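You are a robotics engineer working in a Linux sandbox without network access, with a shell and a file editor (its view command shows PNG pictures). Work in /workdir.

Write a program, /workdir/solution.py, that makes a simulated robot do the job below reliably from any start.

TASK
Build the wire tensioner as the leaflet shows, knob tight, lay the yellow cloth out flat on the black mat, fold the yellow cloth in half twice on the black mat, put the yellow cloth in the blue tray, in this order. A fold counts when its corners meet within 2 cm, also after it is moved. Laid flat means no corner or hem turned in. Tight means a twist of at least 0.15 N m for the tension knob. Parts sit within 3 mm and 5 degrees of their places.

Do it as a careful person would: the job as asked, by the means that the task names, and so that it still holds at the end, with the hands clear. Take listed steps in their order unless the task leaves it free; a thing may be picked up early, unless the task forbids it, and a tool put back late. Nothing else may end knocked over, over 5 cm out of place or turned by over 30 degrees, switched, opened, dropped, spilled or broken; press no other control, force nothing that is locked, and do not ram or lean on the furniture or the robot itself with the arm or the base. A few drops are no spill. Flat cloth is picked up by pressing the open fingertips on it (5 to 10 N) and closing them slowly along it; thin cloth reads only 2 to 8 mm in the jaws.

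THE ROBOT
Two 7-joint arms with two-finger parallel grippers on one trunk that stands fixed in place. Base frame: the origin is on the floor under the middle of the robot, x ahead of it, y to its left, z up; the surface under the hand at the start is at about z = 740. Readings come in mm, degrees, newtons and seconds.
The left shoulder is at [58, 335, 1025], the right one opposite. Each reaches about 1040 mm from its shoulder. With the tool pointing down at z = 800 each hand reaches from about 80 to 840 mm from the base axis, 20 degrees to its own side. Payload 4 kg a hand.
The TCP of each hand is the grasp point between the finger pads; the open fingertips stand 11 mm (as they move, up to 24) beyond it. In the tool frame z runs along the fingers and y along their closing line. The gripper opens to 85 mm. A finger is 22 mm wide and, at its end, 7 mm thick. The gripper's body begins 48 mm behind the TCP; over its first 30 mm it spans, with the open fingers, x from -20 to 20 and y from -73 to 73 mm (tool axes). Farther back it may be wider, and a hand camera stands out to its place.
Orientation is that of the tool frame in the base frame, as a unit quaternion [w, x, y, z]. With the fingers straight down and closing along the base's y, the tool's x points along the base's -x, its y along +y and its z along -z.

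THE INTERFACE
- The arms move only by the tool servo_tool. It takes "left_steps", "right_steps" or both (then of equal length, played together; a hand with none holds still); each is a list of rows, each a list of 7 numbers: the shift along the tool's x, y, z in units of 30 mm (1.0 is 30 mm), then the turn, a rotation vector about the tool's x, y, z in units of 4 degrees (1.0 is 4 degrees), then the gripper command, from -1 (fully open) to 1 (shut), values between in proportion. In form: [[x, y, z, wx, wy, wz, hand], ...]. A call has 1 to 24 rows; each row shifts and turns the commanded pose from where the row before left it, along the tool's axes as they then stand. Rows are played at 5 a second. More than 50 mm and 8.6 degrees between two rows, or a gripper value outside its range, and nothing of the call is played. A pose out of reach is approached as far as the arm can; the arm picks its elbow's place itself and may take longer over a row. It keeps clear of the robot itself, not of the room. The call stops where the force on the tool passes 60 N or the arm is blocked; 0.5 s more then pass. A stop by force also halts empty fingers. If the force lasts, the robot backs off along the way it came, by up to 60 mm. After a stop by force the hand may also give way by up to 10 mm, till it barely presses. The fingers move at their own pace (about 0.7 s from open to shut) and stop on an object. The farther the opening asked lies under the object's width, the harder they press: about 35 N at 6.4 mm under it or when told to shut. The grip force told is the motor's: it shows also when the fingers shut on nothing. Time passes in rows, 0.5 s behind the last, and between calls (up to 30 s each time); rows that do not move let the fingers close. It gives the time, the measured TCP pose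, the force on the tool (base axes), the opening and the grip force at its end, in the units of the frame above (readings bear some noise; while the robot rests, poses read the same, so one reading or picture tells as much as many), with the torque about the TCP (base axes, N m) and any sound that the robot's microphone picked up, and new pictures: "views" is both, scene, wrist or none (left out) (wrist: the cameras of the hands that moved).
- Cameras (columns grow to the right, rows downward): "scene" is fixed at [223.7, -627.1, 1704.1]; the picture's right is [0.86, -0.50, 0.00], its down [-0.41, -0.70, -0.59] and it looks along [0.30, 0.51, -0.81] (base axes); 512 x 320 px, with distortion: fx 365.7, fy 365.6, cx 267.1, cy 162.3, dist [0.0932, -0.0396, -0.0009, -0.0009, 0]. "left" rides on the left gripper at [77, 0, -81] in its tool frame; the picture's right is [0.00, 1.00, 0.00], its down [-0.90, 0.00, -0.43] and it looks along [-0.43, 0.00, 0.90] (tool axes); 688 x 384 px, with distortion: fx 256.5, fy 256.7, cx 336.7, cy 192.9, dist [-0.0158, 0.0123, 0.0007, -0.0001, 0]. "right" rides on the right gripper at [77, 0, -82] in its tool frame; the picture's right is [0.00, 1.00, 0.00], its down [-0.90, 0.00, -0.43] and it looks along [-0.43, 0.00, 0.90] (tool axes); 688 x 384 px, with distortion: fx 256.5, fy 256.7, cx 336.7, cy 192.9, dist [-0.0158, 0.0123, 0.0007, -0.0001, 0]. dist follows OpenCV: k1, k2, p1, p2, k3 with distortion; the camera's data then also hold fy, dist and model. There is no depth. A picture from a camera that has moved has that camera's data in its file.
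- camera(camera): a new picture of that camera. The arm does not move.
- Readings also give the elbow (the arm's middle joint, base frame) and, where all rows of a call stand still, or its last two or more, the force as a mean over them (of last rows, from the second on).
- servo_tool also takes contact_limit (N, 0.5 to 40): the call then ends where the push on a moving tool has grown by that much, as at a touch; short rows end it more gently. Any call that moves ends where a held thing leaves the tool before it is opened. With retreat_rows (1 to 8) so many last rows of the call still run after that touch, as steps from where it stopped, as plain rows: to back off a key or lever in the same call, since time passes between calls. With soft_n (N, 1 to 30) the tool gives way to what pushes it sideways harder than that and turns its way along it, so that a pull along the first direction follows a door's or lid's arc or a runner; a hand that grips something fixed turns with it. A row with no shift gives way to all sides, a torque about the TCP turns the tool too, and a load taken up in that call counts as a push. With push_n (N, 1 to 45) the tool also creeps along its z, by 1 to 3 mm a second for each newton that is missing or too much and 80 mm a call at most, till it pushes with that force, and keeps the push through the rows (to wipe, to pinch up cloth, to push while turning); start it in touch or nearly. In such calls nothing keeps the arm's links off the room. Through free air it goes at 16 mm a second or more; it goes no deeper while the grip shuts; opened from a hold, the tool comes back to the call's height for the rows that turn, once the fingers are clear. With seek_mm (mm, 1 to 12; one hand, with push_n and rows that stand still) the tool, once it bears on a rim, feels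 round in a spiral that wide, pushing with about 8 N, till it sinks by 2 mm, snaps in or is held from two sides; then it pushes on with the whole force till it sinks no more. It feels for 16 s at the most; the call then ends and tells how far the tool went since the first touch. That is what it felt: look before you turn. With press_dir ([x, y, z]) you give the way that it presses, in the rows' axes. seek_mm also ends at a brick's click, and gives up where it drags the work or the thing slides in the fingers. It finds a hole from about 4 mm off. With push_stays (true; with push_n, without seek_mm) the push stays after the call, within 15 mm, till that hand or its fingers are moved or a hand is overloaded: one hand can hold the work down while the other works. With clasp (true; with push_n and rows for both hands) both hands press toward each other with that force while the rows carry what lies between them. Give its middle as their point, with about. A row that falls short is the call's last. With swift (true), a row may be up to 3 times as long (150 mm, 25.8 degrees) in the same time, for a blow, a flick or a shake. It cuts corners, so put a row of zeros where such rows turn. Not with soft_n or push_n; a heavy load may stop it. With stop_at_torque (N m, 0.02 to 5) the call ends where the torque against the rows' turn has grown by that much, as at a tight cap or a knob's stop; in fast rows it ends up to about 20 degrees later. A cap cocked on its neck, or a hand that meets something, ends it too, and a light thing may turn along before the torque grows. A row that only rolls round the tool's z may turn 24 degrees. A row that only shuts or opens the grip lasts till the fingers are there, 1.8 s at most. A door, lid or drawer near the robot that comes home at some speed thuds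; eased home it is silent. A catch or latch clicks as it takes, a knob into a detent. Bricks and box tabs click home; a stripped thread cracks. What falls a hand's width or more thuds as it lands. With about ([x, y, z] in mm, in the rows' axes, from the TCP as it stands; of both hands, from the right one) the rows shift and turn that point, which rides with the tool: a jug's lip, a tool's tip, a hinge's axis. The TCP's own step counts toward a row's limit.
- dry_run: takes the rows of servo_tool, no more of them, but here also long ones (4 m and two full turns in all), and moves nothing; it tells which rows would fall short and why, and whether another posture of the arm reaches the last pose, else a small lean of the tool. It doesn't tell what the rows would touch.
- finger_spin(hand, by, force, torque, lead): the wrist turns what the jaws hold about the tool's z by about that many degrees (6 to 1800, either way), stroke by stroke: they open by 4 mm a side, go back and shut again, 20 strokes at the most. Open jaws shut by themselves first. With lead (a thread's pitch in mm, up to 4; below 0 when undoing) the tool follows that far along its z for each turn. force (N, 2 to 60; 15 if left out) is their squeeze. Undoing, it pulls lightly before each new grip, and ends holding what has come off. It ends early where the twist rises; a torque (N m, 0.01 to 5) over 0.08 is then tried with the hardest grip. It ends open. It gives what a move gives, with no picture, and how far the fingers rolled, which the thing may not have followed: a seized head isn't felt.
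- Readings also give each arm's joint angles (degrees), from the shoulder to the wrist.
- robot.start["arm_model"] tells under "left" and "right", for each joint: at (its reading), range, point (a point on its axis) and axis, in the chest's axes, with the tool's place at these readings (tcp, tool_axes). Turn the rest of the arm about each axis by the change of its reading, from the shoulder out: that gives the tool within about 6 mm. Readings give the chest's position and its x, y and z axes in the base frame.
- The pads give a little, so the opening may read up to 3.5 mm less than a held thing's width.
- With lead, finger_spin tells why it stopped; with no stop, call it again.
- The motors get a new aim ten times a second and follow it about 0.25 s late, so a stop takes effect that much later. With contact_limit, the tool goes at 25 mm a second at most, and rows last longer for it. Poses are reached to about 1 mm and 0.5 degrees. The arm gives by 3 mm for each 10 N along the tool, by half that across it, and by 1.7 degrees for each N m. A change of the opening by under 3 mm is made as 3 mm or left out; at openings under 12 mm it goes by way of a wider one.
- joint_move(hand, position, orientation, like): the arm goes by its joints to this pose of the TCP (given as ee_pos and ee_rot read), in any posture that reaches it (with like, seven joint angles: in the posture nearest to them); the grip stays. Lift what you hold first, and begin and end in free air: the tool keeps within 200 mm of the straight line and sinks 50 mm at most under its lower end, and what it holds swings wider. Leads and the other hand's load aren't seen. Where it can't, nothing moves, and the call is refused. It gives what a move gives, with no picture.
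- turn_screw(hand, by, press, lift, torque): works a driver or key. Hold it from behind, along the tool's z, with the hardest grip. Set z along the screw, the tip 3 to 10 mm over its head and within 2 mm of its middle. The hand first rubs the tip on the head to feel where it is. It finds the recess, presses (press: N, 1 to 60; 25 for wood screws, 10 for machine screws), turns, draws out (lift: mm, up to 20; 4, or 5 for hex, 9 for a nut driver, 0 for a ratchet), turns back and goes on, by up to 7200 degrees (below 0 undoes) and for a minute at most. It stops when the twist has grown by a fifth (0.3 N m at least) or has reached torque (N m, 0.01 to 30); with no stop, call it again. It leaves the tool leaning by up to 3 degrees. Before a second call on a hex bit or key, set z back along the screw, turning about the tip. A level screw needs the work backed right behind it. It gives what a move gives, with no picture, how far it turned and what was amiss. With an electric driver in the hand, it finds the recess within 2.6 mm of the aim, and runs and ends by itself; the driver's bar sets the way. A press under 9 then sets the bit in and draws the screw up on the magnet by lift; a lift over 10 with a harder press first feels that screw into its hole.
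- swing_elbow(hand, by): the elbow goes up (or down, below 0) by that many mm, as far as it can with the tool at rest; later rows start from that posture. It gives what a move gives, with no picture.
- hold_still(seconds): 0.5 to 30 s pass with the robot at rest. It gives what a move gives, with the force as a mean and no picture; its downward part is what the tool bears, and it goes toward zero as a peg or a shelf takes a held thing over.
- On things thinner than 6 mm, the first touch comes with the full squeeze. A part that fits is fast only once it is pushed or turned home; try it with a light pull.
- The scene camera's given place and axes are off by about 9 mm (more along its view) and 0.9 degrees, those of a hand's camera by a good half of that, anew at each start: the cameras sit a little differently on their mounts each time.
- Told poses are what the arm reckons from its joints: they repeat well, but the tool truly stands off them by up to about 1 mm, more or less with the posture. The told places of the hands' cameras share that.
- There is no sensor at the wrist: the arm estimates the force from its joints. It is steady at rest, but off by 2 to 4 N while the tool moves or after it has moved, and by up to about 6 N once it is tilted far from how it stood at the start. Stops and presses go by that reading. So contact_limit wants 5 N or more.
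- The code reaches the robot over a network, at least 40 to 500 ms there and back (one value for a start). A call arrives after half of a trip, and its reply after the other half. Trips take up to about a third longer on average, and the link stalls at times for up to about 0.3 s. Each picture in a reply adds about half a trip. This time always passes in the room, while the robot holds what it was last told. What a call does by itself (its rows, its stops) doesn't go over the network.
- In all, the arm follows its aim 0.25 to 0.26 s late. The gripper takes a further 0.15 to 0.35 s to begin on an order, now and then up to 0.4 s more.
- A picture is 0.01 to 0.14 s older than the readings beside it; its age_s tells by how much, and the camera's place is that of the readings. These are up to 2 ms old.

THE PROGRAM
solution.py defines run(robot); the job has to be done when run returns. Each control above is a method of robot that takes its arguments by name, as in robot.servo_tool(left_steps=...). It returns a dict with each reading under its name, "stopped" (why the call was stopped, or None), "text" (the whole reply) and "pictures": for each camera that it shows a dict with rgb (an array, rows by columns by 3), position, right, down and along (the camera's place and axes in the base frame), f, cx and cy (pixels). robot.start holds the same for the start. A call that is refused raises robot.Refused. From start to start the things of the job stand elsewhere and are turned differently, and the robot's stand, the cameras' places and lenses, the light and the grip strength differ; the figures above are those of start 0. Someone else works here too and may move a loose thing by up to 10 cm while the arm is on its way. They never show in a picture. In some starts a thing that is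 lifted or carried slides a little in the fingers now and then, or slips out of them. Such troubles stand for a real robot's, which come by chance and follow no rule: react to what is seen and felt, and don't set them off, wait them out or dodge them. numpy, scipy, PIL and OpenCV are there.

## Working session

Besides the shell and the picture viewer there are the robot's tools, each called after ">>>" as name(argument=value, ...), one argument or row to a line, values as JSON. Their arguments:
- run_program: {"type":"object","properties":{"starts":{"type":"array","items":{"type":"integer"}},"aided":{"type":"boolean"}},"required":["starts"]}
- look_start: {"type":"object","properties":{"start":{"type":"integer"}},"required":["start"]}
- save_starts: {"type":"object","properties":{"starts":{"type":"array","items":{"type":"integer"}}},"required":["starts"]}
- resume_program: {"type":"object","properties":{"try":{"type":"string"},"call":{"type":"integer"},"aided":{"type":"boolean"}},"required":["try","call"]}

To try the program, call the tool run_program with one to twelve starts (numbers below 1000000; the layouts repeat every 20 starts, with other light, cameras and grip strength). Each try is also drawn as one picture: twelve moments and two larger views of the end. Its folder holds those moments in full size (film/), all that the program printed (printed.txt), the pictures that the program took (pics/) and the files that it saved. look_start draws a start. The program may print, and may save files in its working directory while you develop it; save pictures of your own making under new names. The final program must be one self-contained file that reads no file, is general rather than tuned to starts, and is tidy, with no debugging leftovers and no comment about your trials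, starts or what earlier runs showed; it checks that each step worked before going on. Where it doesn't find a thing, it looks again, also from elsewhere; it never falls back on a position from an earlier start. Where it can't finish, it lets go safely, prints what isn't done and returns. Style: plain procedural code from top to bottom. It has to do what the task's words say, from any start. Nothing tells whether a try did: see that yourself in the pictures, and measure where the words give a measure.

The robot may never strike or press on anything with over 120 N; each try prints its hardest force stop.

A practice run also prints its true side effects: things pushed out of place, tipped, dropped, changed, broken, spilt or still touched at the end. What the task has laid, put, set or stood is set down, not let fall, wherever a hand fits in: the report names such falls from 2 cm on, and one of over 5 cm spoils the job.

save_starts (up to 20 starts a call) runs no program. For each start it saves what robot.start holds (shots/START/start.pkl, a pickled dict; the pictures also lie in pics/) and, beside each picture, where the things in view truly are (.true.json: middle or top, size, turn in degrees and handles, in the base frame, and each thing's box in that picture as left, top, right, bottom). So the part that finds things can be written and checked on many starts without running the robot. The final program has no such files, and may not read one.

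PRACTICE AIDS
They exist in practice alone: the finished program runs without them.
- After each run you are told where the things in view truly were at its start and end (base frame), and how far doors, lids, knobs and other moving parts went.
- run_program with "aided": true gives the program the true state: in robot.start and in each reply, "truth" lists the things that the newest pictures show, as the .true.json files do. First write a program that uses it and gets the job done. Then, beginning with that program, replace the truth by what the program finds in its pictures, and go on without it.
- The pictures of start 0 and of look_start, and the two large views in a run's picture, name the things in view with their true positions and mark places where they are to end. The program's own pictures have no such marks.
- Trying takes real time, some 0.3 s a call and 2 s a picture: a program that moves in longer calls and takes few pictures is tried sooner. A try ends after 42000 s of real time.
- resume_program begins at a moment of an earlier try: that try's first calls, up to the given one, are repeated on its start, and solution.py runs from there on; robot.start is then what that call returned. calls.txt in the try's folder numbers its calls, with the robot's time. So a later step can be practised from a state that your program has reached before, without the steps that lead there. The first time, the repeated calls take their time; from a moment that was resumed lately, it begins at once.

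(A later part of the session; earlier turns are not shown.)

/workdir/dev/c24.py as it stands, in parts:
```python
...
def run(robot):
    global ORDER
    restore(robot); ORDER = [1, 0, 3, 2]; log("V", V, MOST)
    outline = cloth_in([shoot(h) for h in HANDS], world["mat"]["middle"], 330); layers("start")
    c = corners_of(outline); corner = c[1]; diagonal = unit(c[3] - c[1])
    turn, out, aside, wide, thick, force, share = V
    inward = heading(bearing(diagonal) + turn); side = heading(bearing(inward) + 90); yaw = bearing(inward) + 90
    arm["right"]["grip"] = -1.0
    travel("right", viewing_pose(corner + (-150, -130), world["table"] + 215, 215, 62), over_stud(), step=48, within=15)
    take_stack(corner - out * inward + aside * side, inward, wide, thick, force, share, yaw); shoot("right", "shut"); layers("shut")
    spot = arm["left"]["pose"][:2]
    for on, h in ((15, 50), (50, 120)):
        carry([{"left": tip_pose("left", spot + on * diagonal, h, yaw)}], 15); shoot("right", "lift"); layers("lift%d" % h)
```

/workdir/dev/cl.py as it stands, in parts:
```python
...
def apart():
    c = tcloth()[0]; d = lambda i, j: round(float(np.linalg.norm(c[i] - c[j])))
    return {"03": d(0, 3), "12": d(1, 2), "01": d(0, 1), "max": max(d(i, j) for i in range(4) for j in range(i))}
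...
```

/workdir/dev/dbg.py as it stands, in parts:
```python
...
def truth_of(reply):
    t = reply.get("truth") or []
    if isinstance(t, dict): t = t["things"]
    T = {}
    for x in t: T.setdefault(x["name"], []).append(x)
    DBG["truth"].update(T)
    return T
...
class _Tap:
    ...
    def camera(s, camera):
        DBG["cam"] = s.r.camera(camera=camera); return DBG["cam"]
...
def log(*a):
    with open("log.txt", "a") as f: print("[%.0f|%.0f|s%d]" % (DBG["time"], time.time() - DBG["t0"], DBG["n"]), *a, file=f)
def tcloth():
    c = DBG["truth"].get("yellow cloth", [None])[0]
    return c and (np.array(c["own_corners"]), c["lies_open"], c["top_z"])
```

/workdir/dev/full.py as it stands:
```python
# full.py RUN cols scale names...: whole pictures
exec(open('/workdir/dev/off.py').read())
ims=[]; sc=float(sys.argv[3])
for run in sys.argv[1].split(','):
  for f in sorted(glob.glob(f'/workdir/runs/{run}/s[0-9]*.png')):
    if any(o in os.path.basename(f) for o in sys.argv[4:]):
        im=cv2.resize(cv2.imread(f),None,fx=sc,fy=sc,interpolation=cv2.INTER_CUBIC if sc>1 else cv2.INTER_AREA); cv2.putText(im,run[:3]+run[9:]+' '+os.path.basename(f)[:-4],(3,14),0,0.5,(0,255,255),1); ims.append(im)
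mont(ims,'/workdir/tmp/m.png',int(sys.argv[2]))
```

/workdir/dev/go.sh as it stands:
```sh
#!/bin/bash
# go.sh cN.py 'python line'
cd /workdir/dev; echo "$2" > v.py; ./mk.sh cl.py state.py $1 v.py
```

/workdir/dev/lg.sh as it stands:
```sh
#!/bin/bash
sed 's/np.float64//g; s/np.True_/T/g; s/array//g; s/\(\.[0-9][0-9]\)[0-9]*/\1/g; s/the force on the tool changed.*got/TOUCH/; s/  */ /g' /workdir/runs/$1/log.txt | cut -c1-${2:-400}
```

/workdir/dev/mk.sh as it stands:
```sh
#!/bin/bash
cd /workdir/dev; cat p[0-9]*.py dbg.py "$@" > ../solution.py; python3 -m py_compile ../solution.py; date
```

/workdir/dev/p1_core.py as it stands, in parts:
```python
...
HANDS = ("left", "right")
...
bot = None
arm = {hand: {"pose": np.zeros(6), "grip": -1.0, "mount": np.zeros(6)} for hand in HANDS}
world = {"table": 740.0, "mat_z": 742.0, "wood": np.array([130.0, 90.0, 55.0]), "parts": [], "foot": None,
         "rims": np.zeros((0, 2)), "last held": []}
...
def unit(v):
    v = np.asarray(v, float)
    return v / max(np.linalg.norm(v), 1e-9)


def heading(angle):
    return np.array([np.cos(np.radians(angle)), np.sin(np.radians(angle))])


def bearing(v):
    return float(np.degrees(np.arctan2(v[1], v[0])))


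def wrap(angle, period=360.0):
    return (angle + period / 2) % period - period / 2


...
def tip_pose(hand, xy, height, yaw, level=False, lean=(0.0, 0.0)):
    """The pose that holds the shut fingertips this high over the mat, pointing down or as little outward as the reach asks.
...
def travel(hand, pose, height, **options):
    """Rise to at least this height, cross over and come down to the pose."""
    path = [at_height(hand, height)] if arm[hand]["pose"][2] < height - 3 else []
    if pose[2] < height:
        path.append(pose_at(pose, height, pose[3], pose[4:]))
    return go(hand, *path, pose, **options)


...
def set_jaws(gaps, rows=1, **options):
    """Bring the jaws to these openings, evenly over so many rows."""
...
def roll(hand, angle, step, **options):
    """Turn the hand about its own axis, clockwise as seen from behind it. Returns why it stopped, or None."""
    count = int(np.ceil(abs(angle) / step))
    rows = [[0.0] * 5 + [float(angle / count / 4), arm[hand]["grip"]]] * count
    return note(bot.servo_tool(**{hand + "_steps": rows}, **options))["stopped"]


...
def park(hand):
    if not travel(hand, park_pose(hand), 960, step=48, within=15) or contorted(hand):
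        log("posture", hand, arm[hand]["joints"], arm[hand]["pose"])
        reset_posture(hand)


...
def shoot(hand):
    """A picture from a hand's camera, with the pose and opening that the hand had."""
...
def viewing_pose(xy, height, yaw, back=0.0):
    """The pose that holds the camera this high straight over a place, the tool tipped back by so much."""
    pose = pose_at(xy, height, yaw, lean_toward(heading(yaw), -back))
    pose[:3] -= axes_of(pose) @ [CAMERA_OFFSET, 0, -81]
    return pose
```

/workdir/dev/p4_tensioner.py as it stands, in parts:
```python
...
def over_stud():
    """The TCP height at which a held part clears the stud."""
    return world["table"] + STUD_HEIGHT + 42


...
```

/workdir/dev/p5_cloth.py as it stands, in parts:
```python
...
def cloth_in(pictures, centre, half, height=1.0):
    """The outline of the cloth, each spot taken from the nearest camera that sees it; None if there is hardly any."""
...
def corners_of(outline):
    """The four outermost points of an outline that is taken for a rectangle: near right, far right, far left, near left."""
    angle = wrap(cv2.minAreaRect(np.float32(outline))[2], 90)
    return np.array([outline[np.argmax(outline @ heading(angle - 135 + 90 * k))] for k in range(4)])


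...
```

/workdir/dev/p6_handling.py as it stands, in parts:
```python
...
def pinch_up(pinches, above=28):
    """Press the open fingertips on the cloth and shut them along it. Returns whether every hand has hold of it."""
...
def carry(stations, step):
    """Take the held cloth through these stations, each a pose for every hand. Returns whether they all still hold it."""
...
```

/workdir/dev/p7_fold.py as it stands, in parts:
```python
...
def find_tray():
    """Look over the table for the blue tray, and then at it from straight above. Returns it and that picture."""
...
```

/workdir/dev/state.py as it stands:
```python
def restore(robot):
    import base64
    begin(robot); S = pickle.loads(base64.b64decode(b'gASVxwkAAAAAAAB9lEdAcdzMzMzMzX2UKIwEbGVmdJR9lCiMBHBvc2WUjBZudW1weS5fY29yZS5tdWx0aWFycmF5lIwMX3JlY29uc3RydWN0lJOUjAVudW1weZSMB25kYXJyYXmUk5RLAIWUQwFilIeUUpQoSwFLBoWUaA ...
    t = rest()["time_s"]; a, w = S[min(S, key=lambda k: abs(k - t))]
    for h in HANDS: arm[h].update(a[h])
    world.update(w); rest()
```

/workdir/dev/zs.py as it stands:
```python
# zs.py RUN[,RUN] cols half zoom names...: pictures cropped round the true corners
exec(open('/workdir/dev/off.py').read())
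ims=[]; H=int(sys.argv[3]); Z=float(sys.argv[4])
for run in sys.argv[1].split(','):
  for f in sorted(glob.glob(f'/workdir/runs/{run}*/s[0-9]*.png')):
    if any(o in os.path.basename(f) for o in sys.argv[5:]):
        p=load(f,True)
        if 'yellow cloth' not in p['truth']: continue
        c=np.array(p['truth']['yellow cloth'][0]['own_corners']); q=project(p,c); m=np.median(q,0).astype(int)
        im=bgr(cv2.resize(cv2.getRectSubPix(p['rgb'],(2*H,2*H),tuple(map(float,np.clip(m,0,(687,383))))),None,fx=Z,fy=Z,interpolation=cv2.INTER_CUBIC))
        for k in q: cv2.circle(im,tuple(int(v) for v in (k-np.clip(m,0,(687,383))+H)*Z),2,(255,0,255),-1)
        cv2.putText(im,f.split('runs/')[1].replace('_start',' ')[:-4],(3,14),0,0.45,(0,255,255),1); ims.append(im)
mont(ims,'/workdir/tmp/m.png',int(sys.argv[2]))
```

>>> resume_program(
  try="048_start62",
  call=129,
  aided=true,
)

```text
start 62: the program ran to its end; ended at 319 s after 25 calls; force stops 0; side effects: tn cloth is still touched; picture: runs/050_start62/film.png
truly, at the start (base frame, mm): tensioner foot middle [730.0, -352.0, 791.0], turned -84.0 degrees; pressure disc middle [565.0, -306.0, 744.0], turned -170.0 degrees; felt pad middle [549.0, -450.0, 745.0], turned -151.0 degrees; felt pad middle [720.0, -216.0, 745.0], turned -149.0 degrees; pressure disc middle [447.0, -293.0, 744.0], turned -89.0 degrees; buffer sleeve middle [615.0, -361.0, 751.0], turned -172.0 degrees; thrust collar middle [632.0, -200.0, 744.0], turned -26.0 degrees; tension knob middle [371.0, -294.0, 748.0], turned -21.0 degrees; yellow cloth middle [722.0, 377.0, 760.0], its own corners [[750.0, 453.0, 781.0], [636.0, 443.0, 745.0], [669.0, 293.0, 776.0], [785.0, 308.0, 745.0]], 25% lying open; black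 mat top [545.0, 50.0, 742.0], turned -90.0 degrees; tray top [473.0, 447.0, 744.0], turned -84.0 degrees; blue tray middle [473.0, 447.0, 752.0], turned -84.0 degrees
truly, at the end (base frame, mm): tensioner foot middle [730.0, -352.0, 791.0], turned -84.0 degrees; pressure disc middle [565.0, -306.0, 744.0], turned -170.0 degrees; felt pad middle [549.0, -450.0, 745.0], turned -151.0 degrees; felt pad middle [720.0, -216.0, 745.0], turned -149.0 degrees; pressure disc middle [447.0, -293.0, 744.0], turned -89.0 degrees; buffer sleeve middle [615.0, -361.0, 751.0], turned -172.0 degrees; thrust collar middle [632.0, -200.0, 744.0], turned -26.0 degrees; tension knob middle [371.0, -294.0, 748.0], turned -21.0 degrees; yellow cloth middle [502.0, -37.0, 786.0], its own corners [[524.0, -51.0, 870.0], [588.0, -97.0, 743.0], [539.0, -27.0, 873.0], [526.0, -46.0, 864.0]], 23% lying open; black mat top [545.0, 50.0, 742.0], turned -90.0 degrees; tray top [473.0, 447.0, 744.0], turned -84.0 degrees
```

```bash
cd /workdir/dev; ./go.sh c24.py 'V, MOST = (0, -18, 0, 56, 0.0, 12, 0.5), 0'
```

```text
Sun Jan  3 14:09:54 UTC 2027
```

>>> resume_program(
  try="048_start62",
  call=129,
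  aided=true,
)

```text
start 62: the program ran to its end; ended at 326 s after 25 calls; force stops 0; side effects: tn cloth is still touched; picture: runs/051_start62/film.png
truly, at the start (base frame, mm): tensioner foot middle [730.0, -352.0, 791.0], turned -84.0 degrees; pressure disc middle [565.0, -306.0, 744.0], turned -170.0 degrees; felt pad middle [549.0, -450.0, 745.0], turned -151.0 degrees; felt pad middle [720.0, -216.0, 745.0], turned -149.0 degrees; pressure disc middle [447.0, -293.0, 744.0], turned -89.0 degrees; buffer sleeve middle [615.0, -361.0, 751.0], turned -172.0 degrees; thrust collar middle [632.0, -200.0, 744.0], turned -26.0 degrees; tension knob middle [371.0, -294.0, 748.0], turned -21.0 degrees; yellow cloth middle [722.0, 377.0, 760.0], its own corners [[750.0, 453.0, 781.0], [636.0, 443.0, 745.0], [669.0, 293.0, 776.0], [785.0, 308.0, 745.0]], 25% lying open; black mat top [545.0, 50.0, 742.0], turned -90.0 degrees; tray top [473.0, 447.0, 744.0], turned -84.0 degrees; blue tray middle [473.0, 447.0, 752.0], turned -84.0 degrees
truly, at the end (base frame, mm): tensioner foot middle [730.0, -352.0, 791.0], turned -84.0 degrees; pressure disc middle [565.0, -306.0, 744.0], turned -170.0 degrees; felt pad middle [549.0, -450.0, 745.0], turned -151.0 degrees; felt pad middle [720.0, -216.0, 745.0], turned -149.0 degrees; pressure disc middle [447.0, -293.0, 744.0], turned -89.0 degrees; buffer sleeve middle [615.0, -361.0, 751.0], turned -172.0 degrees; thrust collar middle [632.0, -200.0, 744.0], turned -26.0 degrees; tension knob middle [371.0, -294.0, 748.0], turned -21.0 degrees; yellow cloth middle [510.0, -42.0, 782.0], its own corners [[593.0, -102.0, 745.0], [591.0, -95.0, 743.0], [532.0, -42.0, 861.0], [528.0, -81.0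, 834.0]], 24% lying open; black mat top [545.0, 50.0, 742.0], turned -90.0 degrees; tray top [473.0, 447.0, 744.0], turned -84.0 degrees
```

```bash
cd /workdir/dev; ./lg.sh 050_start62; ./lg.sh 051_start62; python3 zs.py 050,051 3 80 2.6 shut lift
```

```text
[288|1|s0] V (0, 14, 0, 60, 3.0, 12, 1.0) 5
[288|3|s2] start [591, -96, 743] [[5, -8, 1], [1, 3, 3], [3, 8, 9]] max 18 open 0.28 gap 85.2 [-1.6 -0.4 -0. ] [ 6. -27. -4.] 1025.6
[308|14|s2] hover [591, -96, 743] [[5, -8, 1], [1, 3, 3], [3, 8, 9]] max 18 open 0.28 gap 60.5 [-2. 1.2 0.1] [-18. -30. -14.] 793.0
[311|25|s2] pressed [591, -96, 743] [[5, -8, 2], [1, 3, 4], [1, 10, 14]] max 22 open 0.28 gap 61.9 [-2. 1.4 9.3] [15. 45. 9.] 762.0
[315|44|s3] shut [586, -90, 743] [[-24, 11, 11], [-22, 15, 4], [-9, 35, 14]] max 39 open 0.27 gap 3.6 [-0.7 -0.2 11.5] [ 11. -27. 4.] 769.3
[317|53|s4] lift50 [583, -96, 743] [[-36, 27, 48], [-33, 32, 41], [-20, 51, 50]] max 74 open 0.26 gap 3.6 [-1.5 0.8 -1.5] [-19. -20. 1.] 805.9
[319|63|s5] lift120 [588, -97, 743] [[-64, 46, 127], [-62, 51, 121], [-49, 70, 130]] max 156 open 0.23 gap 3.6 [-2.4 1.6 -1.5] [-16. -38. -19.] 885.8
[288|1|s0] V (0, -18, 0, 56, 0.0, 12, 0.5) 0
[288|3|s2] start [591, -96, 743] [[5, -8, 1], [1, 3, 3], [3, 8, 9]] max 18 open 0.28 gap 85.2 [-1.6 -0.4 -0. ] [ 6. -26. -4.] 1025.6
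[308|15|s2] hover [591, -96, 743] [[5, -8, 1], [1, 3, 3], [3, 8, 9]] max 18 open 0.28 gap 56.4 [-2.5 0.9 -0.2] [-21. -48. 4.] 795.6
[312|25|s2] pressed [591, -96, 742] [[5, -8, 1], [1, 3, 2], [3, 7, 2]] max 15 open 0.28 gap 56.9 [-2.2 1.4 10.7] [-16. 2. 1.] 764.5
[321|69|s3] shut [577, -86, 743] [[2, -7, 1], [-2, 5, 1], [-1, 10, 2]] max 17 open 0.25 gap 5.3 [-1.4 -0.3 11.8] [ -3. -39. -12.] 769.8
[323|78|s4] lift50 [591, -95, 743] [[2, -7, 2], [-42, -1, 6], [-36, 35, 38]] max 67 open 0.26 gap 2.4 [-2.8 0.2 0.2] [ -4. -39. -11.] 805.6
[325|84|s5] lift120 [591, -95, 743] [[2, -7, 2], [-63, 14, 90], [-59, 53, 118]] max 144 open 0.24 gap 2.4 [-2.1 0.7 -1.3] [-15. -21. -15.] 886.8
```

View /workdir/tmp/m.png

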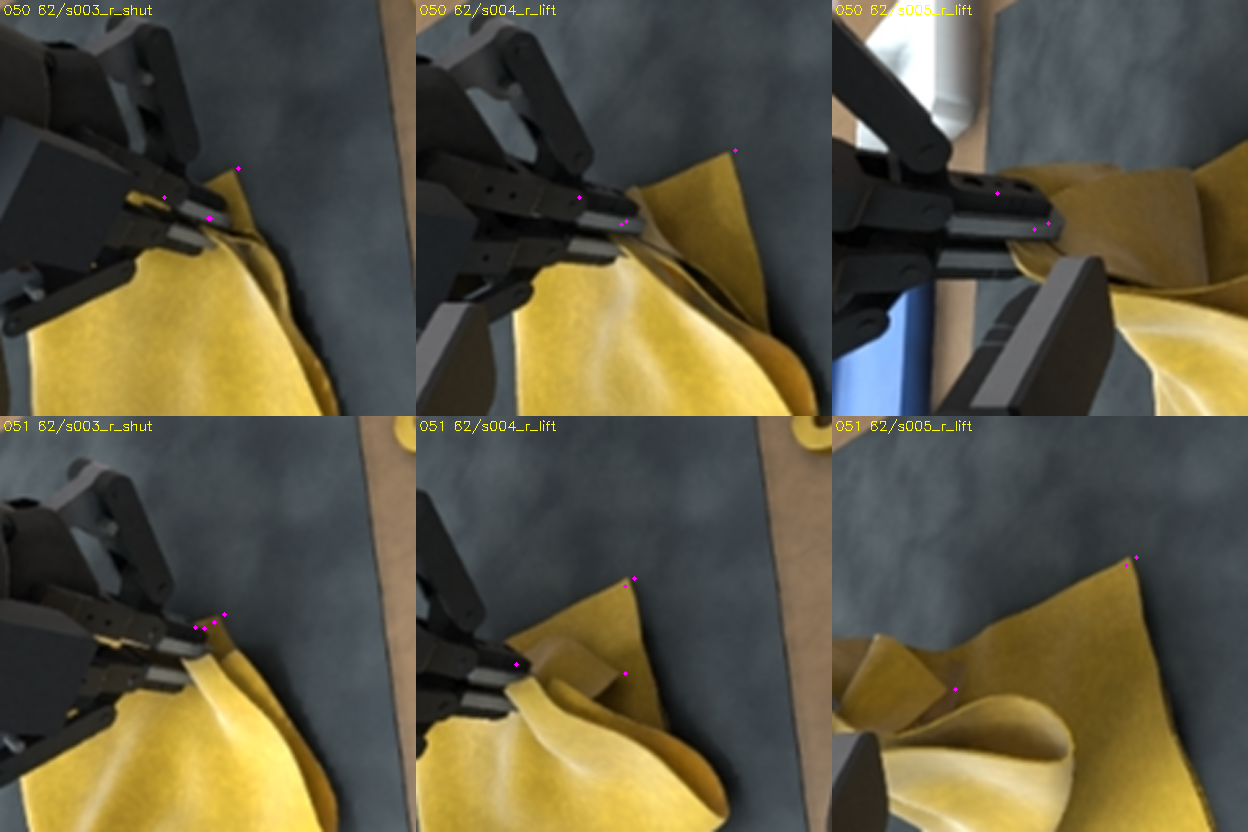

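```bash
cd /workdir/dev; ./go.sh c24.py 'V, MOST = (0, 12, 0, 82, 4.2, 18, 1.0), 5'
```

```text
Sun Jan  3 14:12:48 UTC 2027
```

>>> resume_program(
  try="048_start62",
  call=129,
  aided=true,
)

```text
start 62: the program ran to its end; ended at 321 s after 25 calls; force stops 0; side effects: tn cloth is still touched; picture: runs/052_start62/film.png
truly, at the start (base frame, mm): tensioner foot middle [730.0, -352.0, 791.0], turned -84.0 degrees; pressure disc middle [565.0, -306.0, 744.0], turned -170.0 degrees; felt pad middle [549.0, -450.0, 745.0], turned -151.0 degrees; felt pad middle [720.0, -216.0, 745.0], turned -149.0 degrees; pressure disc middle [447.0, -293.0, 744.0], turned -89.0 degrees; buffer sleeve middle [615.0, -361.0, 751.0], turned -172.0 degrees; thrust collar middle [632.0, -200.0, 744.0], turned -26.0 degrees; tension knob middle [371.0, -294.0, 748.0], turned -21.0 degrees; yellow cloth middle [722.0, 377.0, 760.0], its own corners [[750.0, 453.0, 781.0], [636.0, 443.0, 745.0], [669.0, 293.0, 776.0], [785.0, 308.0, 745.0]], 25% lying open; black mat top [545.0, 50.0, 742.0], turned -90.0 degrees; tray top [473.0, 447.0, 744.0], turned -84.0 degrees; blue tray middle [473.0, 447.0, 752.0], turned -84.0 degrees
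truly, at the end (base frame, mm): tensioner foot middle [730.0, -352.0, 791.0], turned -84.0 degrees; pressure disc middle [565.0, -306.0, 744.0], turned -170.0 degrees; felt pad middle [549.0, -450.0, 745.0], turned -151.0 degrees; felt pad middle [720.0, -216.0, 745.0], turned -149.0 degrees; pressure disc middle [447.0, -293.0, 744.0], turned -89.0 degrees; buffer sleeve middle [615.0, -361.0, 751.0], turned -172.0 degrees; thrust collar middle [632.0, -200.0, 744.0], turned -26.0 degrees; tension knob middle [371.0, -294.0, 748.0], turned -21.0 degrees; yellow cloth middle [494.0, -32.0, 811.0], its own corners [[507.0, -38.0, 871.0], [515.0, -40.0, 855.0], [515.0, -28.0, 878.0], [511.0, -32.0, 871.0]], 15% lying open; black mat top [545.0, 50.0, 742.0], turned -90.0 degrees; tray top [473.0, 447.0, 744.0], turned -84.0 degrees
```

```bash
cd /workdir/dev; ./lg.sh 052_start62; python3 zs.py 052 3 80 2.6 shut lift
```

```text
[288|2|s0] V (0, 12, 0, 82, 4.2, 18, 1.0) 5
[288|3|s2] start [591, -96, 743] [[5, -8, 1], [1, 3, 3], [3, 8, 9]] max 18 open 0.28 gap 85.2 [-1.6 -0.4 -0. ] [ 6. -26. -4.] 1025.6
[308|15|s2] hover [591, -96, 743] [[5, -8, 1], [1, 3, 3], [3, 8, 9]] max 18 open 0.28 gap 82.3 [-1.9 1.4 0.1] [-23. -32. -13.] 785.7
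[312|27|s2] pressed [591, -96, 743] [[5, -8, 1], [1, 3, 3], [3, 7, 8]] max 17 open 0.28 gap 86.4 [-2.2 3. 14.6] [ 0. 47. 12.] 753.2
[316|48|s3] shut [551, -69, 743] [[-5, 2, 10], [0, 8, 10], [3, 11, 17]] max 20 open 0.23 gap 6.5 [ 1.6 -1.4 17.3] [ 3. -53. 3.] 768.5
[318|57|s3] short [(([532., -58., 816., 233., 0., 0.]), ([527., -54., 802., 233., 1., 1.]), ([ 52., 56., 28., 67., -26., 64., -77.]))] 
[318|59|s4] lift50 [538, -56, 770] [[-9, 2, 16], [-4, 8, 16], [-1, 12, 24]] max 27 open 0.23 gap 4.8 [-1.7 0. -2.8] [-10. -9. -17.] 802.0
[320|71|s5] lift120 [515, -40, 855] [[-8, 2, 16], [-4, 8, 16], [0, 12, 23]] max 26 open 0.15 gap 4.8 [-1.6 0.1 -2. ] [-12. -6. 0.] 886.6
```

View /workdir/tmp/m.png

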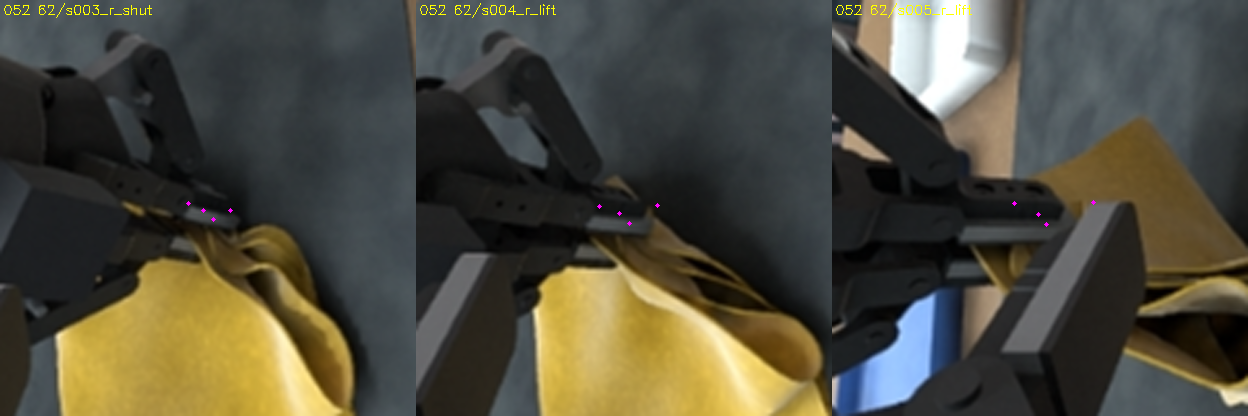

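```bash
cd /workdir/dev; sed -i 's/yaw = bearing(inward) + 90$/yaw = bearing(inward) + (90 if abs(turn) < 20 else -90)/' c24.py; ./go.sh c24.py 'V, MOST = (90, 41, -27, 82, 0.0, 8, 0.5), 0'
```

```text
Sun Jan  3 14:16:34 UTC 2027
```

>>> resume_program(
  try="048_start62",
  call=129,
  aided=true,
)

```text
start 62: the program ran to its end; ended at 325 s after 31 calls; force stops 0; side effects: none; picture: runs/053_start62/film.png
truly, at the start (base frame, mm): tensioner foot middle [730.0, -352.0, 791.0], turned -84.0 degrees; pressure disc middle [565.0, -306.0, 744.0], turned -170.0 degrees; felt pad middle [549.0, -450.0, 745.0], turned -151.0 degrees; felt pad middle [720.0, -216.0, 745.0], turned -149.0 degrees; pressure disc middle [447.0, -293.0, 744.0], turned -89.0 degrees; buffer sleeve middle [615.0, -361.0, 751.0], turned -172.0 degrees; thrust collar middle [632.0, -200.0, 744.0], turned -26.0 degrees; tension knob middle [371.0, -294.0, 748.0], turned -21.0 degrees; yellow cloth middle [722.0, 377.0, 760.0], its own corners [[750.0, 453.0, 781.0], [636.0, 443.0, 745.0], [669.0, 293.0, 776.0], [785.0, 308.0, 745.0]], 25% lying open; black mat top [545.0, 50.0, 742.0], turned -90.0 degrees; tray top [473.0, 447.0, 744.0], turned -84.0 degrees; blue tray middle [473.0, 447.0, 752.0], turned -84.0 degrees
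truly, at the end (base frame, mm): tensioner foot middle [730.0, -352.0, 791.0], turned -84.0 degrees; pressure disc middle [565.0, -306.0, 744.0], turned -170.0 degrees; felt pad middle [549.0, -450.0, 745.0], turned -151.0 degrees; felt pad middle [720.0, -216.0, 745.0], turned -149.0 degrees; pressure disc middle [447.0, -293.0, 744.0], turned -89.0 degrees; buffer sleeve middle [615.0, -361.0, 751.0], turned -172.0 degrees; thrust collar middle [632.0, -200.0, 744.0], turned -26.0 degrees; tension knob middle [371.0, -294.0, 748.0], turned -21.0 degrees; yellow cloth middle [508.0, -33.0, 746.0], its own corners [[596.0, -104.0, 744.0], [591.0, -96.0, 743.0], [594.0, -88.0, 752.0], [592.0, -93.0, 746.0]], 28% lying open; black mat top [545.0, 50.0, 742.0], turned -90.0 degrees; tray top [473.0, 447.0, 744.0], turned -84.0 degrees; white tub middle [720.0, 377.0, 760.0], turned -79.0 degrees; blue tray middle [473.0, 447.0, 752.0], turned -84.0 degrees
```

```bash
cd /workdir/dev; ./lg.sh 053_start62; python3 zs.py 053 3 80 2.6 shut lift
```

```text
[288|2|s0] V (90, 41, -27, 82, 0.0, 8, 0.5) 0
[288|4|s2] start [591, -96, 743] [[5, -8, 1], [1, 3, 3], [3, 8, 9]] max 18 open 0.28 gap 85.2 [-1.6 -0.4 -0. ] [ 6. -26. -4.] 1025.6
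[313|19|s2] hover [591, -96, 743] [[5, -8, 1], [1, 3, 3], [3, 8, 9]] max 18 open 0.28 gap 82.3 [-1.7 2.2 -0.4] [-44. -33. -8.] 952.0
[317|22|s2] pressed [591, -96, 743] [[5, -8, 1], [1, 3, 3], [3, 8, 9]] max 18 open 0.28 gap 82.3 [-1.5 1.1 -0.6] [-23. -7. 11.] 938.4
[322|27|s3] shut [591, -96, 743] [[5, -8, 1], [1, 3, 3], [3, 8, 9]] max 18 open 0.28 gap 0.0 [-1.9 0.9 -0.9] [-21. -28. 15.] 912.2
[323|27|s3] short [(([ 545., 70., 816., -217., 0., 0.]), ([558., 61., 912., -69., -5., 0.]), ([ -0., 85., -118., 73., 92., 114., 175.]))] 
[323|28|s4] lift50 [591, -96, 743] [[5, -8, 1], [1, 3, 3], [3, 8, 9]] max 18 open 0.28 gap 0.0 [-2.1 1. 0.4] [-28. -27. 11.] 912.5
[324|29|s4] short [(([ 517., 91., 886., -217., 0., 0.]), ([558., 61., 913., -69., -5., 0.]), ([ -0., 85., -118., 73., 92., 114., 175.]))] 
[324|30|s5] lift120 [591, -96, 743] [[5, -8, 1], [1, 3, 3], [3, 8, 9]] max 18 open 0.28 gap 0.0 [-2.1 0.9 0.4] [-26. -27. 9.] 912.6
```

View /workdir/tmp/m.png

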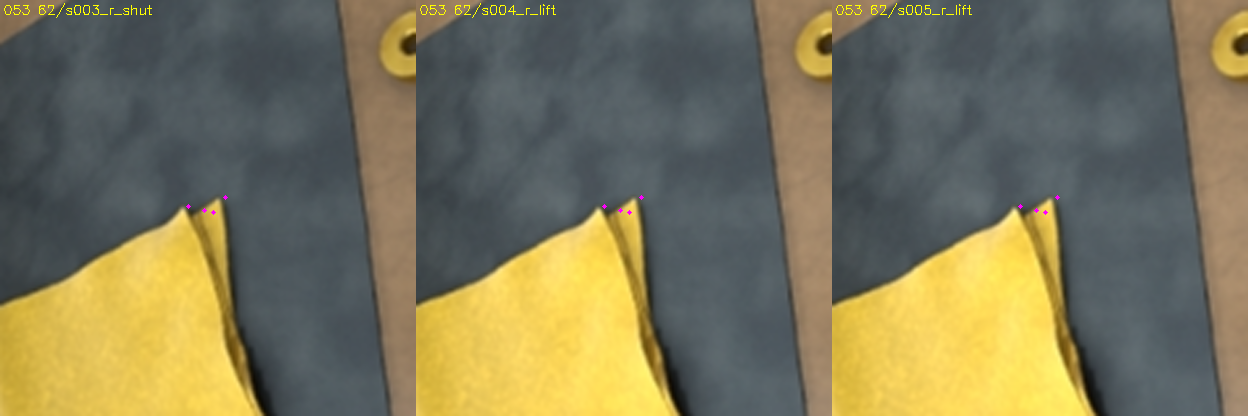

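```bash
cd /workdir/dev; sed -i 's/yaw = bearing(inward) + (90 if abs(turn) < 20 else -90)/yaw = 160 + wrap(bearing(inward) + 90 - 160, 180)/' c24.py; ./go.sh c24.py 'V, MOST = (90, 41, -30, 82, 0.0, 8, 0.5), 0'
```

```text
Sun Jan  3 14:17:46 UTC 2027
```

>>> resume_program(
  try="048_start62",
  call=129,
  aided=true,
)

```text
start 62: the program ran to its end; ended at 324 s after 25 calls; force stops 0; side effects: tn cloth is still touched; picture: runs/054_start62/film.png
truly, at the start (base frame, mm): tensioner foot middle [730.0, -352.0, 791.0], turned -84.0 degrees; pressure disc middle [565.0, -306.0, 744.0], turned -170.0 degrees; felt pad middle [549.0, -450.0, 745.0], turned -151.0 degrees; felt pad middle [720.0, -216.0, 745.0], turned -149.0 degrees; pressure disc middle [447.0, -293.0, 744.0], turned -89.0 degrees; buffer sleeve middle [615.0, -361.0, 751.0], turned -172.0 degrees; thrust collar middle [632.0, -200.0, 744.0], turned -26.0 degrees; tension knob middle [371.0, -294.0, 748.0], turned -21.0 degrees; yellow cloth middle [722.0, 377.0, 760.0], its own corners [[750.0, 453.0, 781.0], [636.0, 443.0, 745.0], [669.0, 293.0, 776.0], [785.0, 308.0, 745.0]], 25% lying open; black mat top [545.0, 50.0, 742.0], turned -90.0 degrees; tray top [473.0, 447.0, 744.0], turned -84.0 degrees; blue tray middle [473.0, 447.0, 752.0], turned -84.0 degrees
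truly, at the end (base frame, mm): tensioner foot middle [730.0, -352.0, 791.0], turned -84.0 degrees; pressure disc middle [565.0, -306.0, 744.0], turned -170.0 degrees; felt pad middle [549.0, -450.0, 745.0], turned -151.0 degrees; felt pad middle [720.0, -216.0, 745.0], turned -149.0 degrees; pressure disc middle [447.0, -293.0, 744.0], turned -89.0 degrees; buffer sleeve middle [615.0, -361.0, 751.0], turned -172.0 degrees; thrust collar middle [632.0, -200.0, 744.0], turned -26.0 degrees; tension knob middle [371.0, -294.0, 748.0], turned -21.0 degrees; yellow cloth middle [504.0, -27.0, 812.0], its own corners [[547.0, -68.0, 871.0], [544.0, -62.0, 867.0], [544.0, -62.0, 890.0], [538.0, -58.0, 874.0]], 16% lying open; black mat top [545.0, 50.0, 742.0], turned -90.0 degrees; tray top [473.0, 447.0, 744.0], turned -84.0 degrees
```

```bash
cd /workdir/dev; ./lg.sh 054_start62; python3 zs.py 054 3 80 2.6 shut lift
```

```text
[288|2|s0] V (90, 41, -30, 82, 0.0, 8, 0.5) 0
[288|4|s2] start [591, -96, 743] [[5, -8, 1], [1, 3, 3], [3, 8, 9]] max 18 open 0.28 gap 85.2 [-1.6 -0.4 -0. ] [ 6. -26. -4.] 1025.6
[306|15|s2] hover [591, -96, 743] [[5, -8, 1], [1, 3, 3], [3, 8, 9]] max 18 open 0.28 gap 82.3 [-2.6 0.8 -1. ] [ -6. -43. -7.] 788.2
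[310|22|s2] pressed [591, -96, 743] [[5, -8, 1], [1, 3, 3], [3, 8, 9]] max 18 open 0.28 gap 80.4 [-4.2 2.4 7.3] [ 0. -16. -4.] 754.5
[319|56|s3] shut [583, -92, 753] [[4, -6, -3], [-5, 3, 0], [1, 0, 17]] max 21 open 0.25 gap 5.5 [-1.3 0.6 7.9] [37. -8. -6.] 765.8
[322|66|s4] lift50 [569, -83, 788] [[3, -6, 4], [-5, 3, 7], [1, 0, 23]] max 23 open 0.23 gap 5.3 [-1.2 0.4 0. ] [-13. -21. 4.] 807.2
[324|75|s5] lift120 [543, -62, 867] [[4, -6, 4], [-5, 4, 8], [1, 0, 23]] max 23 open 0.15 gap 5.3 [-1.5 0.9 -1.5] [-10. -26. 4.] 886.4
```

View /workdir/tmp/m.png

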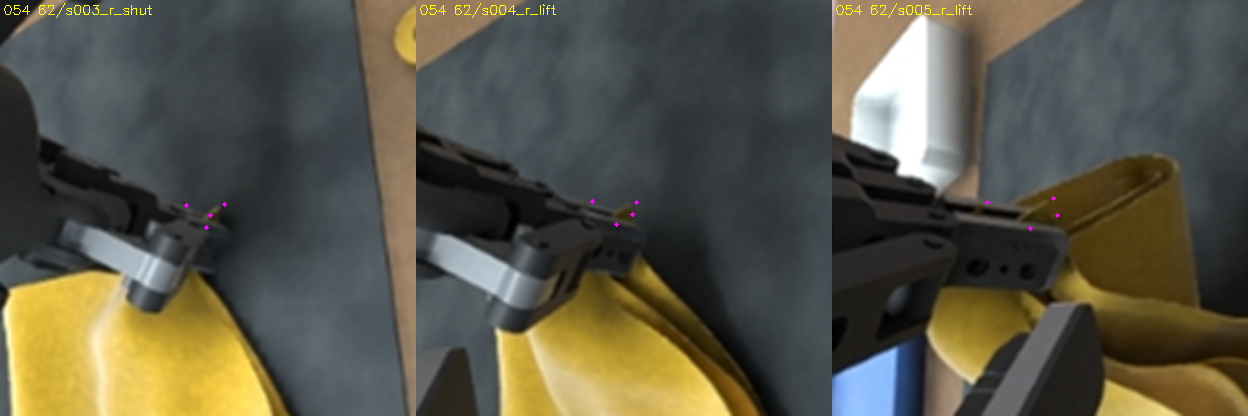

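```bash
cd /workdir/dev; cat > c25.py <<'E'
def layers(tag, cam="right"):
    if cam: truth_of(bot.camera(camera=cam))
    c = tcloth()[0][ORDER]
    log(tag, c[0].round().astype(int).tolist(), (c[1:] - c[0]).round().astype(int).tolist(), "max", apart()["max"], "open", tcloth()[1], "top", tcloth()[2], "gap", arm["left"]["gap"])
def take_stack(c, depth=30):
    inward = unit(c[2] - c[0]); line = bearing(inward) + 90
    pinch = {"at": c[0] + depth * inward, "line": line, "gap": 82, "share": 0.5, "yaw": 140 + wrap(bearing(inward) - 140, 180)}
    pinch_up({"left": pinch}); return pinch, inward
def run(robot):
    global ORDER
    restore(robot); ORDER = [1, 0, 3, 2]; log("V", V)
    outline = cloth_in([shoot(h) for h in HANDS], world["mat"]["middle"], 330); layers("start")
    park("right"); tray, _ = find_tray()
    pinch, inward = take_stack(np.roll(corners_of(outline), -1, 0)); spot, yaw = pinch["at"], pinch["yaw"]
    arm["right"]["grip"] = -1.0
    travel("right", viewing_pose((430, -130), 1050, -90, 50), over_stud(), step=48, within=15)
    way = heading(45 + tray["yaw"]); end = tray["middle"] + 75 * way; last = yaw + wrap(bearing(-way) - bearing(inward))
    if V == "hang":
        for on, h in ((15, 50), (70, 150), (130, 235)):
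            carry([{"left": tip_pose("left", spot + on * inward, h, yaw)}], 15); shoot("right", "lift"); layers("lift%d" % h, None)
        carry([{"left": tip_pose("left", spot + 130 * inward + (0, 60), 240, last)}], 15); shoot("right", "lift")
        travel("right", viewing_pose((430, 60), 1050, -90, 50), over_stud(), step=48, within=15)
        for back, h in ((170, 240), (150, 180), (70, 95), (20, 35), (0, 4)):
            carry([{"left": tip_pose("left", end - back * way, h, last)}], 15); shoot("right", "lay"); layers("lay%d" % h, None)
    set_jaws({"left": 45}, 6); layers("open", "left")
    find_tray(); layers("end", None)
E
./go.sh c25.py 'V = "hang"'
```

```text
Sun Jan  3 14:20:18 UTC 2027
```

>>> resume_program(
  try="048_start62",
  call=129,
  aided=true,
)

```text
start 62: the program ran to its end; ended at 348 s after 35 calls; force stops 0; side effects: none; picture: runs/055_start62/film.png
truly, at the start (base frame, mm): tensioner foot middle [730.0, -352.0, 791.0], turned -84.0 degrees; pressure disc middle [565.0, -306.0, 744.0], turned -170.0 degrees; felt pad middle [549.0, -450.0, 745.0], turned -151.0 degrees; felt pad middle [720.0, -216.0, 745.0], turned -149.0 degrees; pressure disc middle [447.0, -293.0, 744.0], turned -89.0 degrees; buffer sleeve middle [615.0, -361.0, 751.0], turned -172.0 degrees; thrust collar middle [632.0, -200.0, 744.0], turned -26.0 degrees; tension knob middle [371.0, -294.0, 748.0], turned -21.0 degrees; yellow cloth middle [722.0, 377.0, 760.0], its own corners [[750.0, 453.0, 781.0], [636.0, 443.0, 745.0], [669.0, 293.0, 776.0], [785.0, 308.0, 745.0]], 25% lying open; black mat top [545.0, 50.0, 742.0], turned -90.0 degrees; tray top [473.0, 447.0, 744.0], turned -84.0 degrees; blue tray middle [473.0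, 447.0, 752.0], turned -84.0 degrees
truly, at the end (base frame, mm): tensioner foot middle [730.0, -352.0, 791.0], turned -84.0 degrees; pressure disc middle [565.0, -306.0, 744.0], turned -170.0 degrees; felt pad middle [549.0, -450.0, 745.0], turned -151.0 degrees; felt pad middle [720.0, -216.0, 745.0], turned -149.0 degrees; pressure disc middle [447.0, -293.0, 744.0], turned -89.0 degrees; buffer sleeve middle [615.0, -361.0, 751.0], turned -172.0 degrees; thrust collar middle [632.0, -200.0, 744.0], turned -26.0 degrees; tension knob middle [371.0, -294.0, 748.0], turned -21.0 degrees; yellow cloth middle [473.0, 449.0, 754.0], its own corners [[555.0, 508.0, 756.0], [556.0, 508.0, 745.0], [539.0, 514.0, 767.0], [539.0, 521.0, 760.0]], 25% lying open; black mat top [545.0, 50.0, 742.0], turned -90.0 degrees; tray top [473.0, 447.0, 744.0], turned -84.0 degrees; blue tray middle [473.0, 447.0, 752.0], turned -84.0 degrees; white tub middle [720.0, 377.0, 760.0], turned -79.0 degrees
```

```bash
cd /workdir/dev; ./lg.sh 055_start62 200; python3 full.py 055_start62 3 0.75 lift lay find_tray
```

```text
[288|1|s0] V hang
[288|3|s2] start [591, -96, 743] [[5, -8, 1], [1, 3, 3], [3, 8, 9]] max 18 open 0.28 top 765.0 gap 85.2
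[294|6|s3] tray {'middle': ([473.7, 446. ]), 'sides': ([242.3, 222.1]), 'yaw': 5.52}
[311|35|s3] pinched [('left', 6.0, ([573., -87., 766., 143., -0., -0.]))]
[315|48|s4] lift50 [563, -81, 778] [[9, -8, 14], [6, -2, 21], [-7, 8, 23]] max 25 open 0.23 top 824.0 gap 5.3
[318|55|s5] lift150 [522, -49, 885] [[9, -8, 16], [5, -2, 22], [-7, 7, 24]] max 26 open 0.14 top 932.0 gap 5.3
[320|61|s6] lift235 [473, -14, 970] [[9, -8, 15], [6, -2, 21], [-7, 8, 24]] max 26 open 0.14 top 1016.0 gap 5.3
[331|96|s8] lay240 [421, 374, 974] [[7, 7, 13], [0, 1, 17], [-10, -11, 21]] max 26 open 0.12 top 1018.0 gap 3.6
[332|102|s9] lay180 [435, 398, 918] [[7, 6, 13], [-1, 0, 17], [-11, -11, 21]] max 26 open 0.13 top 962.0 gap 3.6
[335|111|s10] lay95 [485, 460, 833] [[7, 7, 13], [0, 1, 17], [-10, -11, 21]] max 26 open 0.17 top 877.0 gap 3.6
[337|118|s11] lay35 [517, 498, 773] [[7, 7, 13], [0, 1, 17], [-10, -11, 21]] max 26 open 0.22 top 817.0 gap 3.6
[338|124|s12] lay4 [530, 516, 747] [[7, 5, 10], [0, -1, 14], [-10, -12, 18]] max 25 open 0.23 top 789.0 gap 3.6
[342|136|s12] open [540, 506, 753] [[13, 0, 8], [-1, 5, 8], [-17, 3, 12]] max 30 open 0.24 top 788.0 gap 45.6
[348|142|s13] tray {'middle': ([473.6, 446. ]), 'sides': ([242. , 222.1]), 'yaw': 5.61}
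[348|142|s13] end [556, 508, 745] [[-1, 0, 11], [-17, 13, 15], [-17, 6, 22]] max 28 open 0.25 top 781.0 gap 85.2
```

View /workdir/tmp/m.png

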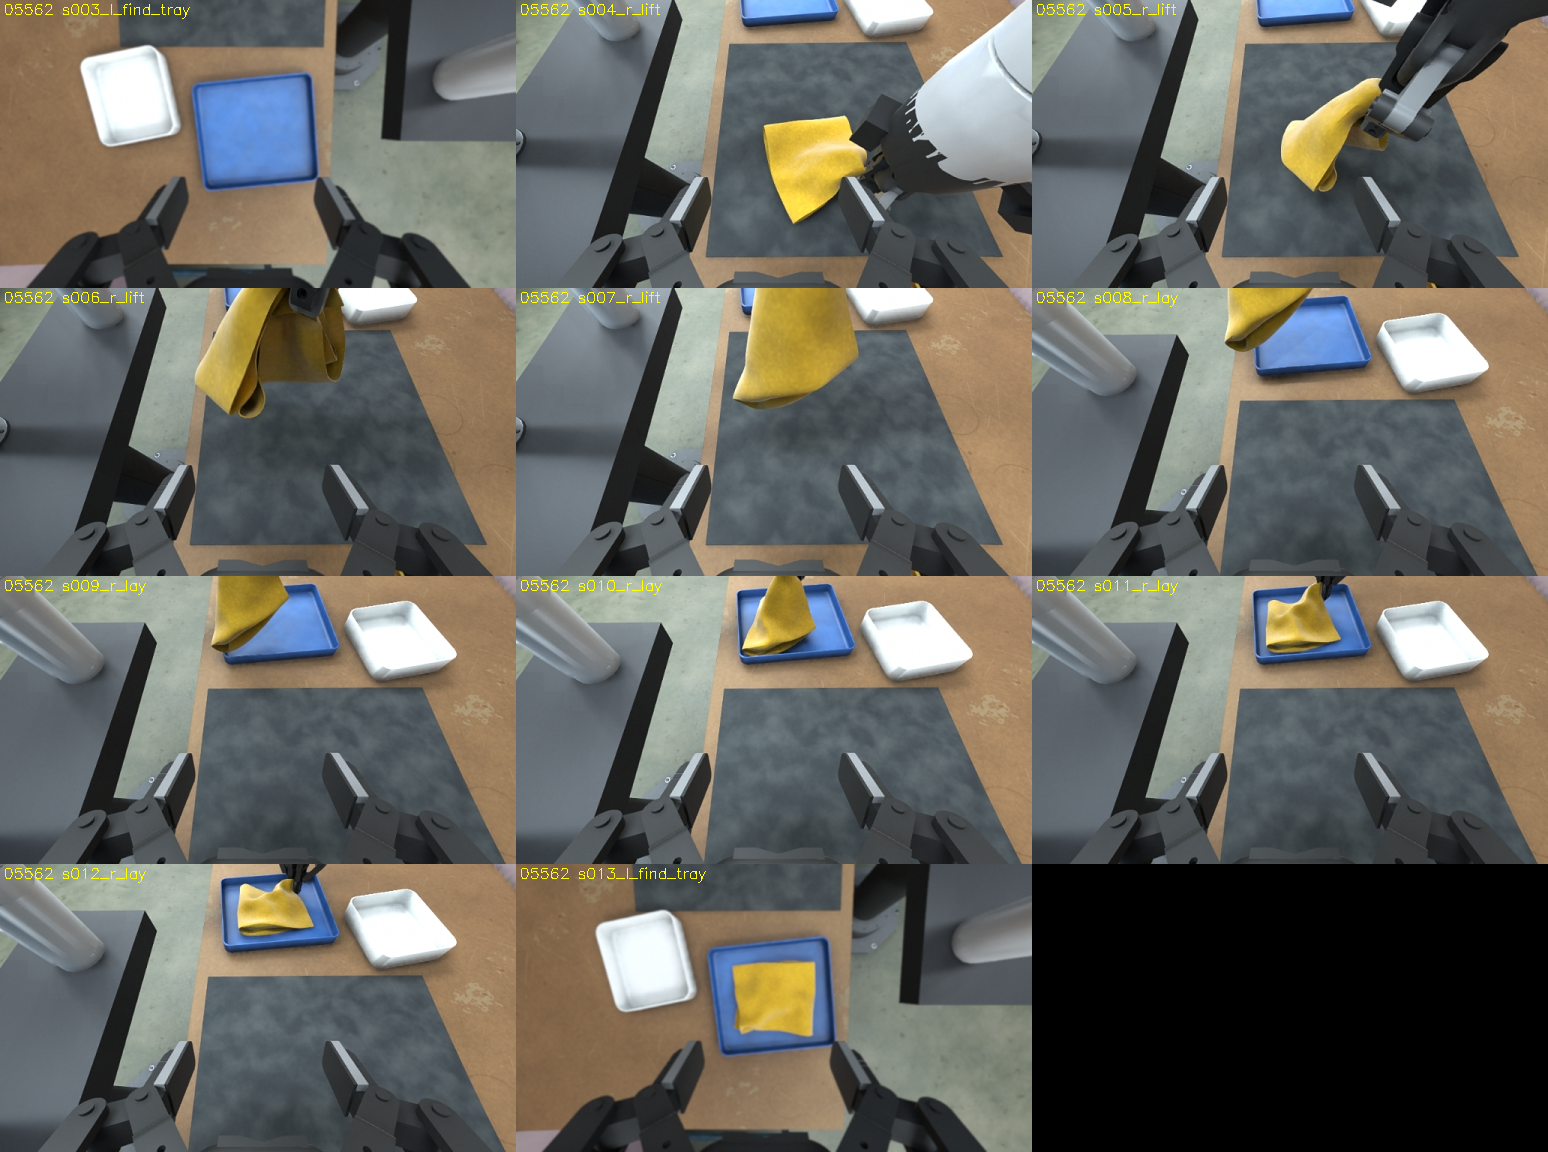

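```bash
cd /workdir/dev; python3 zs.py 055 3 70 3.7 s012 s013 s010; ls ../runs/055_start62/pics | tail -5; python3 - <<'E'
import cv2,glob,numpy as np
f=sorted(glob.glob('/workdir/runs/055_start62/pics/*left*.png'))[-2]
a=cv2.imread('/workdir/tmp/m.png'); b=cv2.resize(cv2.imread(f),None,fx=1.6,fy=1.6)
o=np.zeros((a.shape[0]+b.shape[0],max(a.shape[1],b.shape[1]),3),np.uint8); o[:a.shape[0],:a.shape[1]]=a; o[a.shape[0]:,:b.shape[1]]=b; cv2.imwrite('/workdir/tmp/m.png',o)
E
```

```text
194_right.png
196_left.json
196_left.png
198_left.json
198_left.png
```

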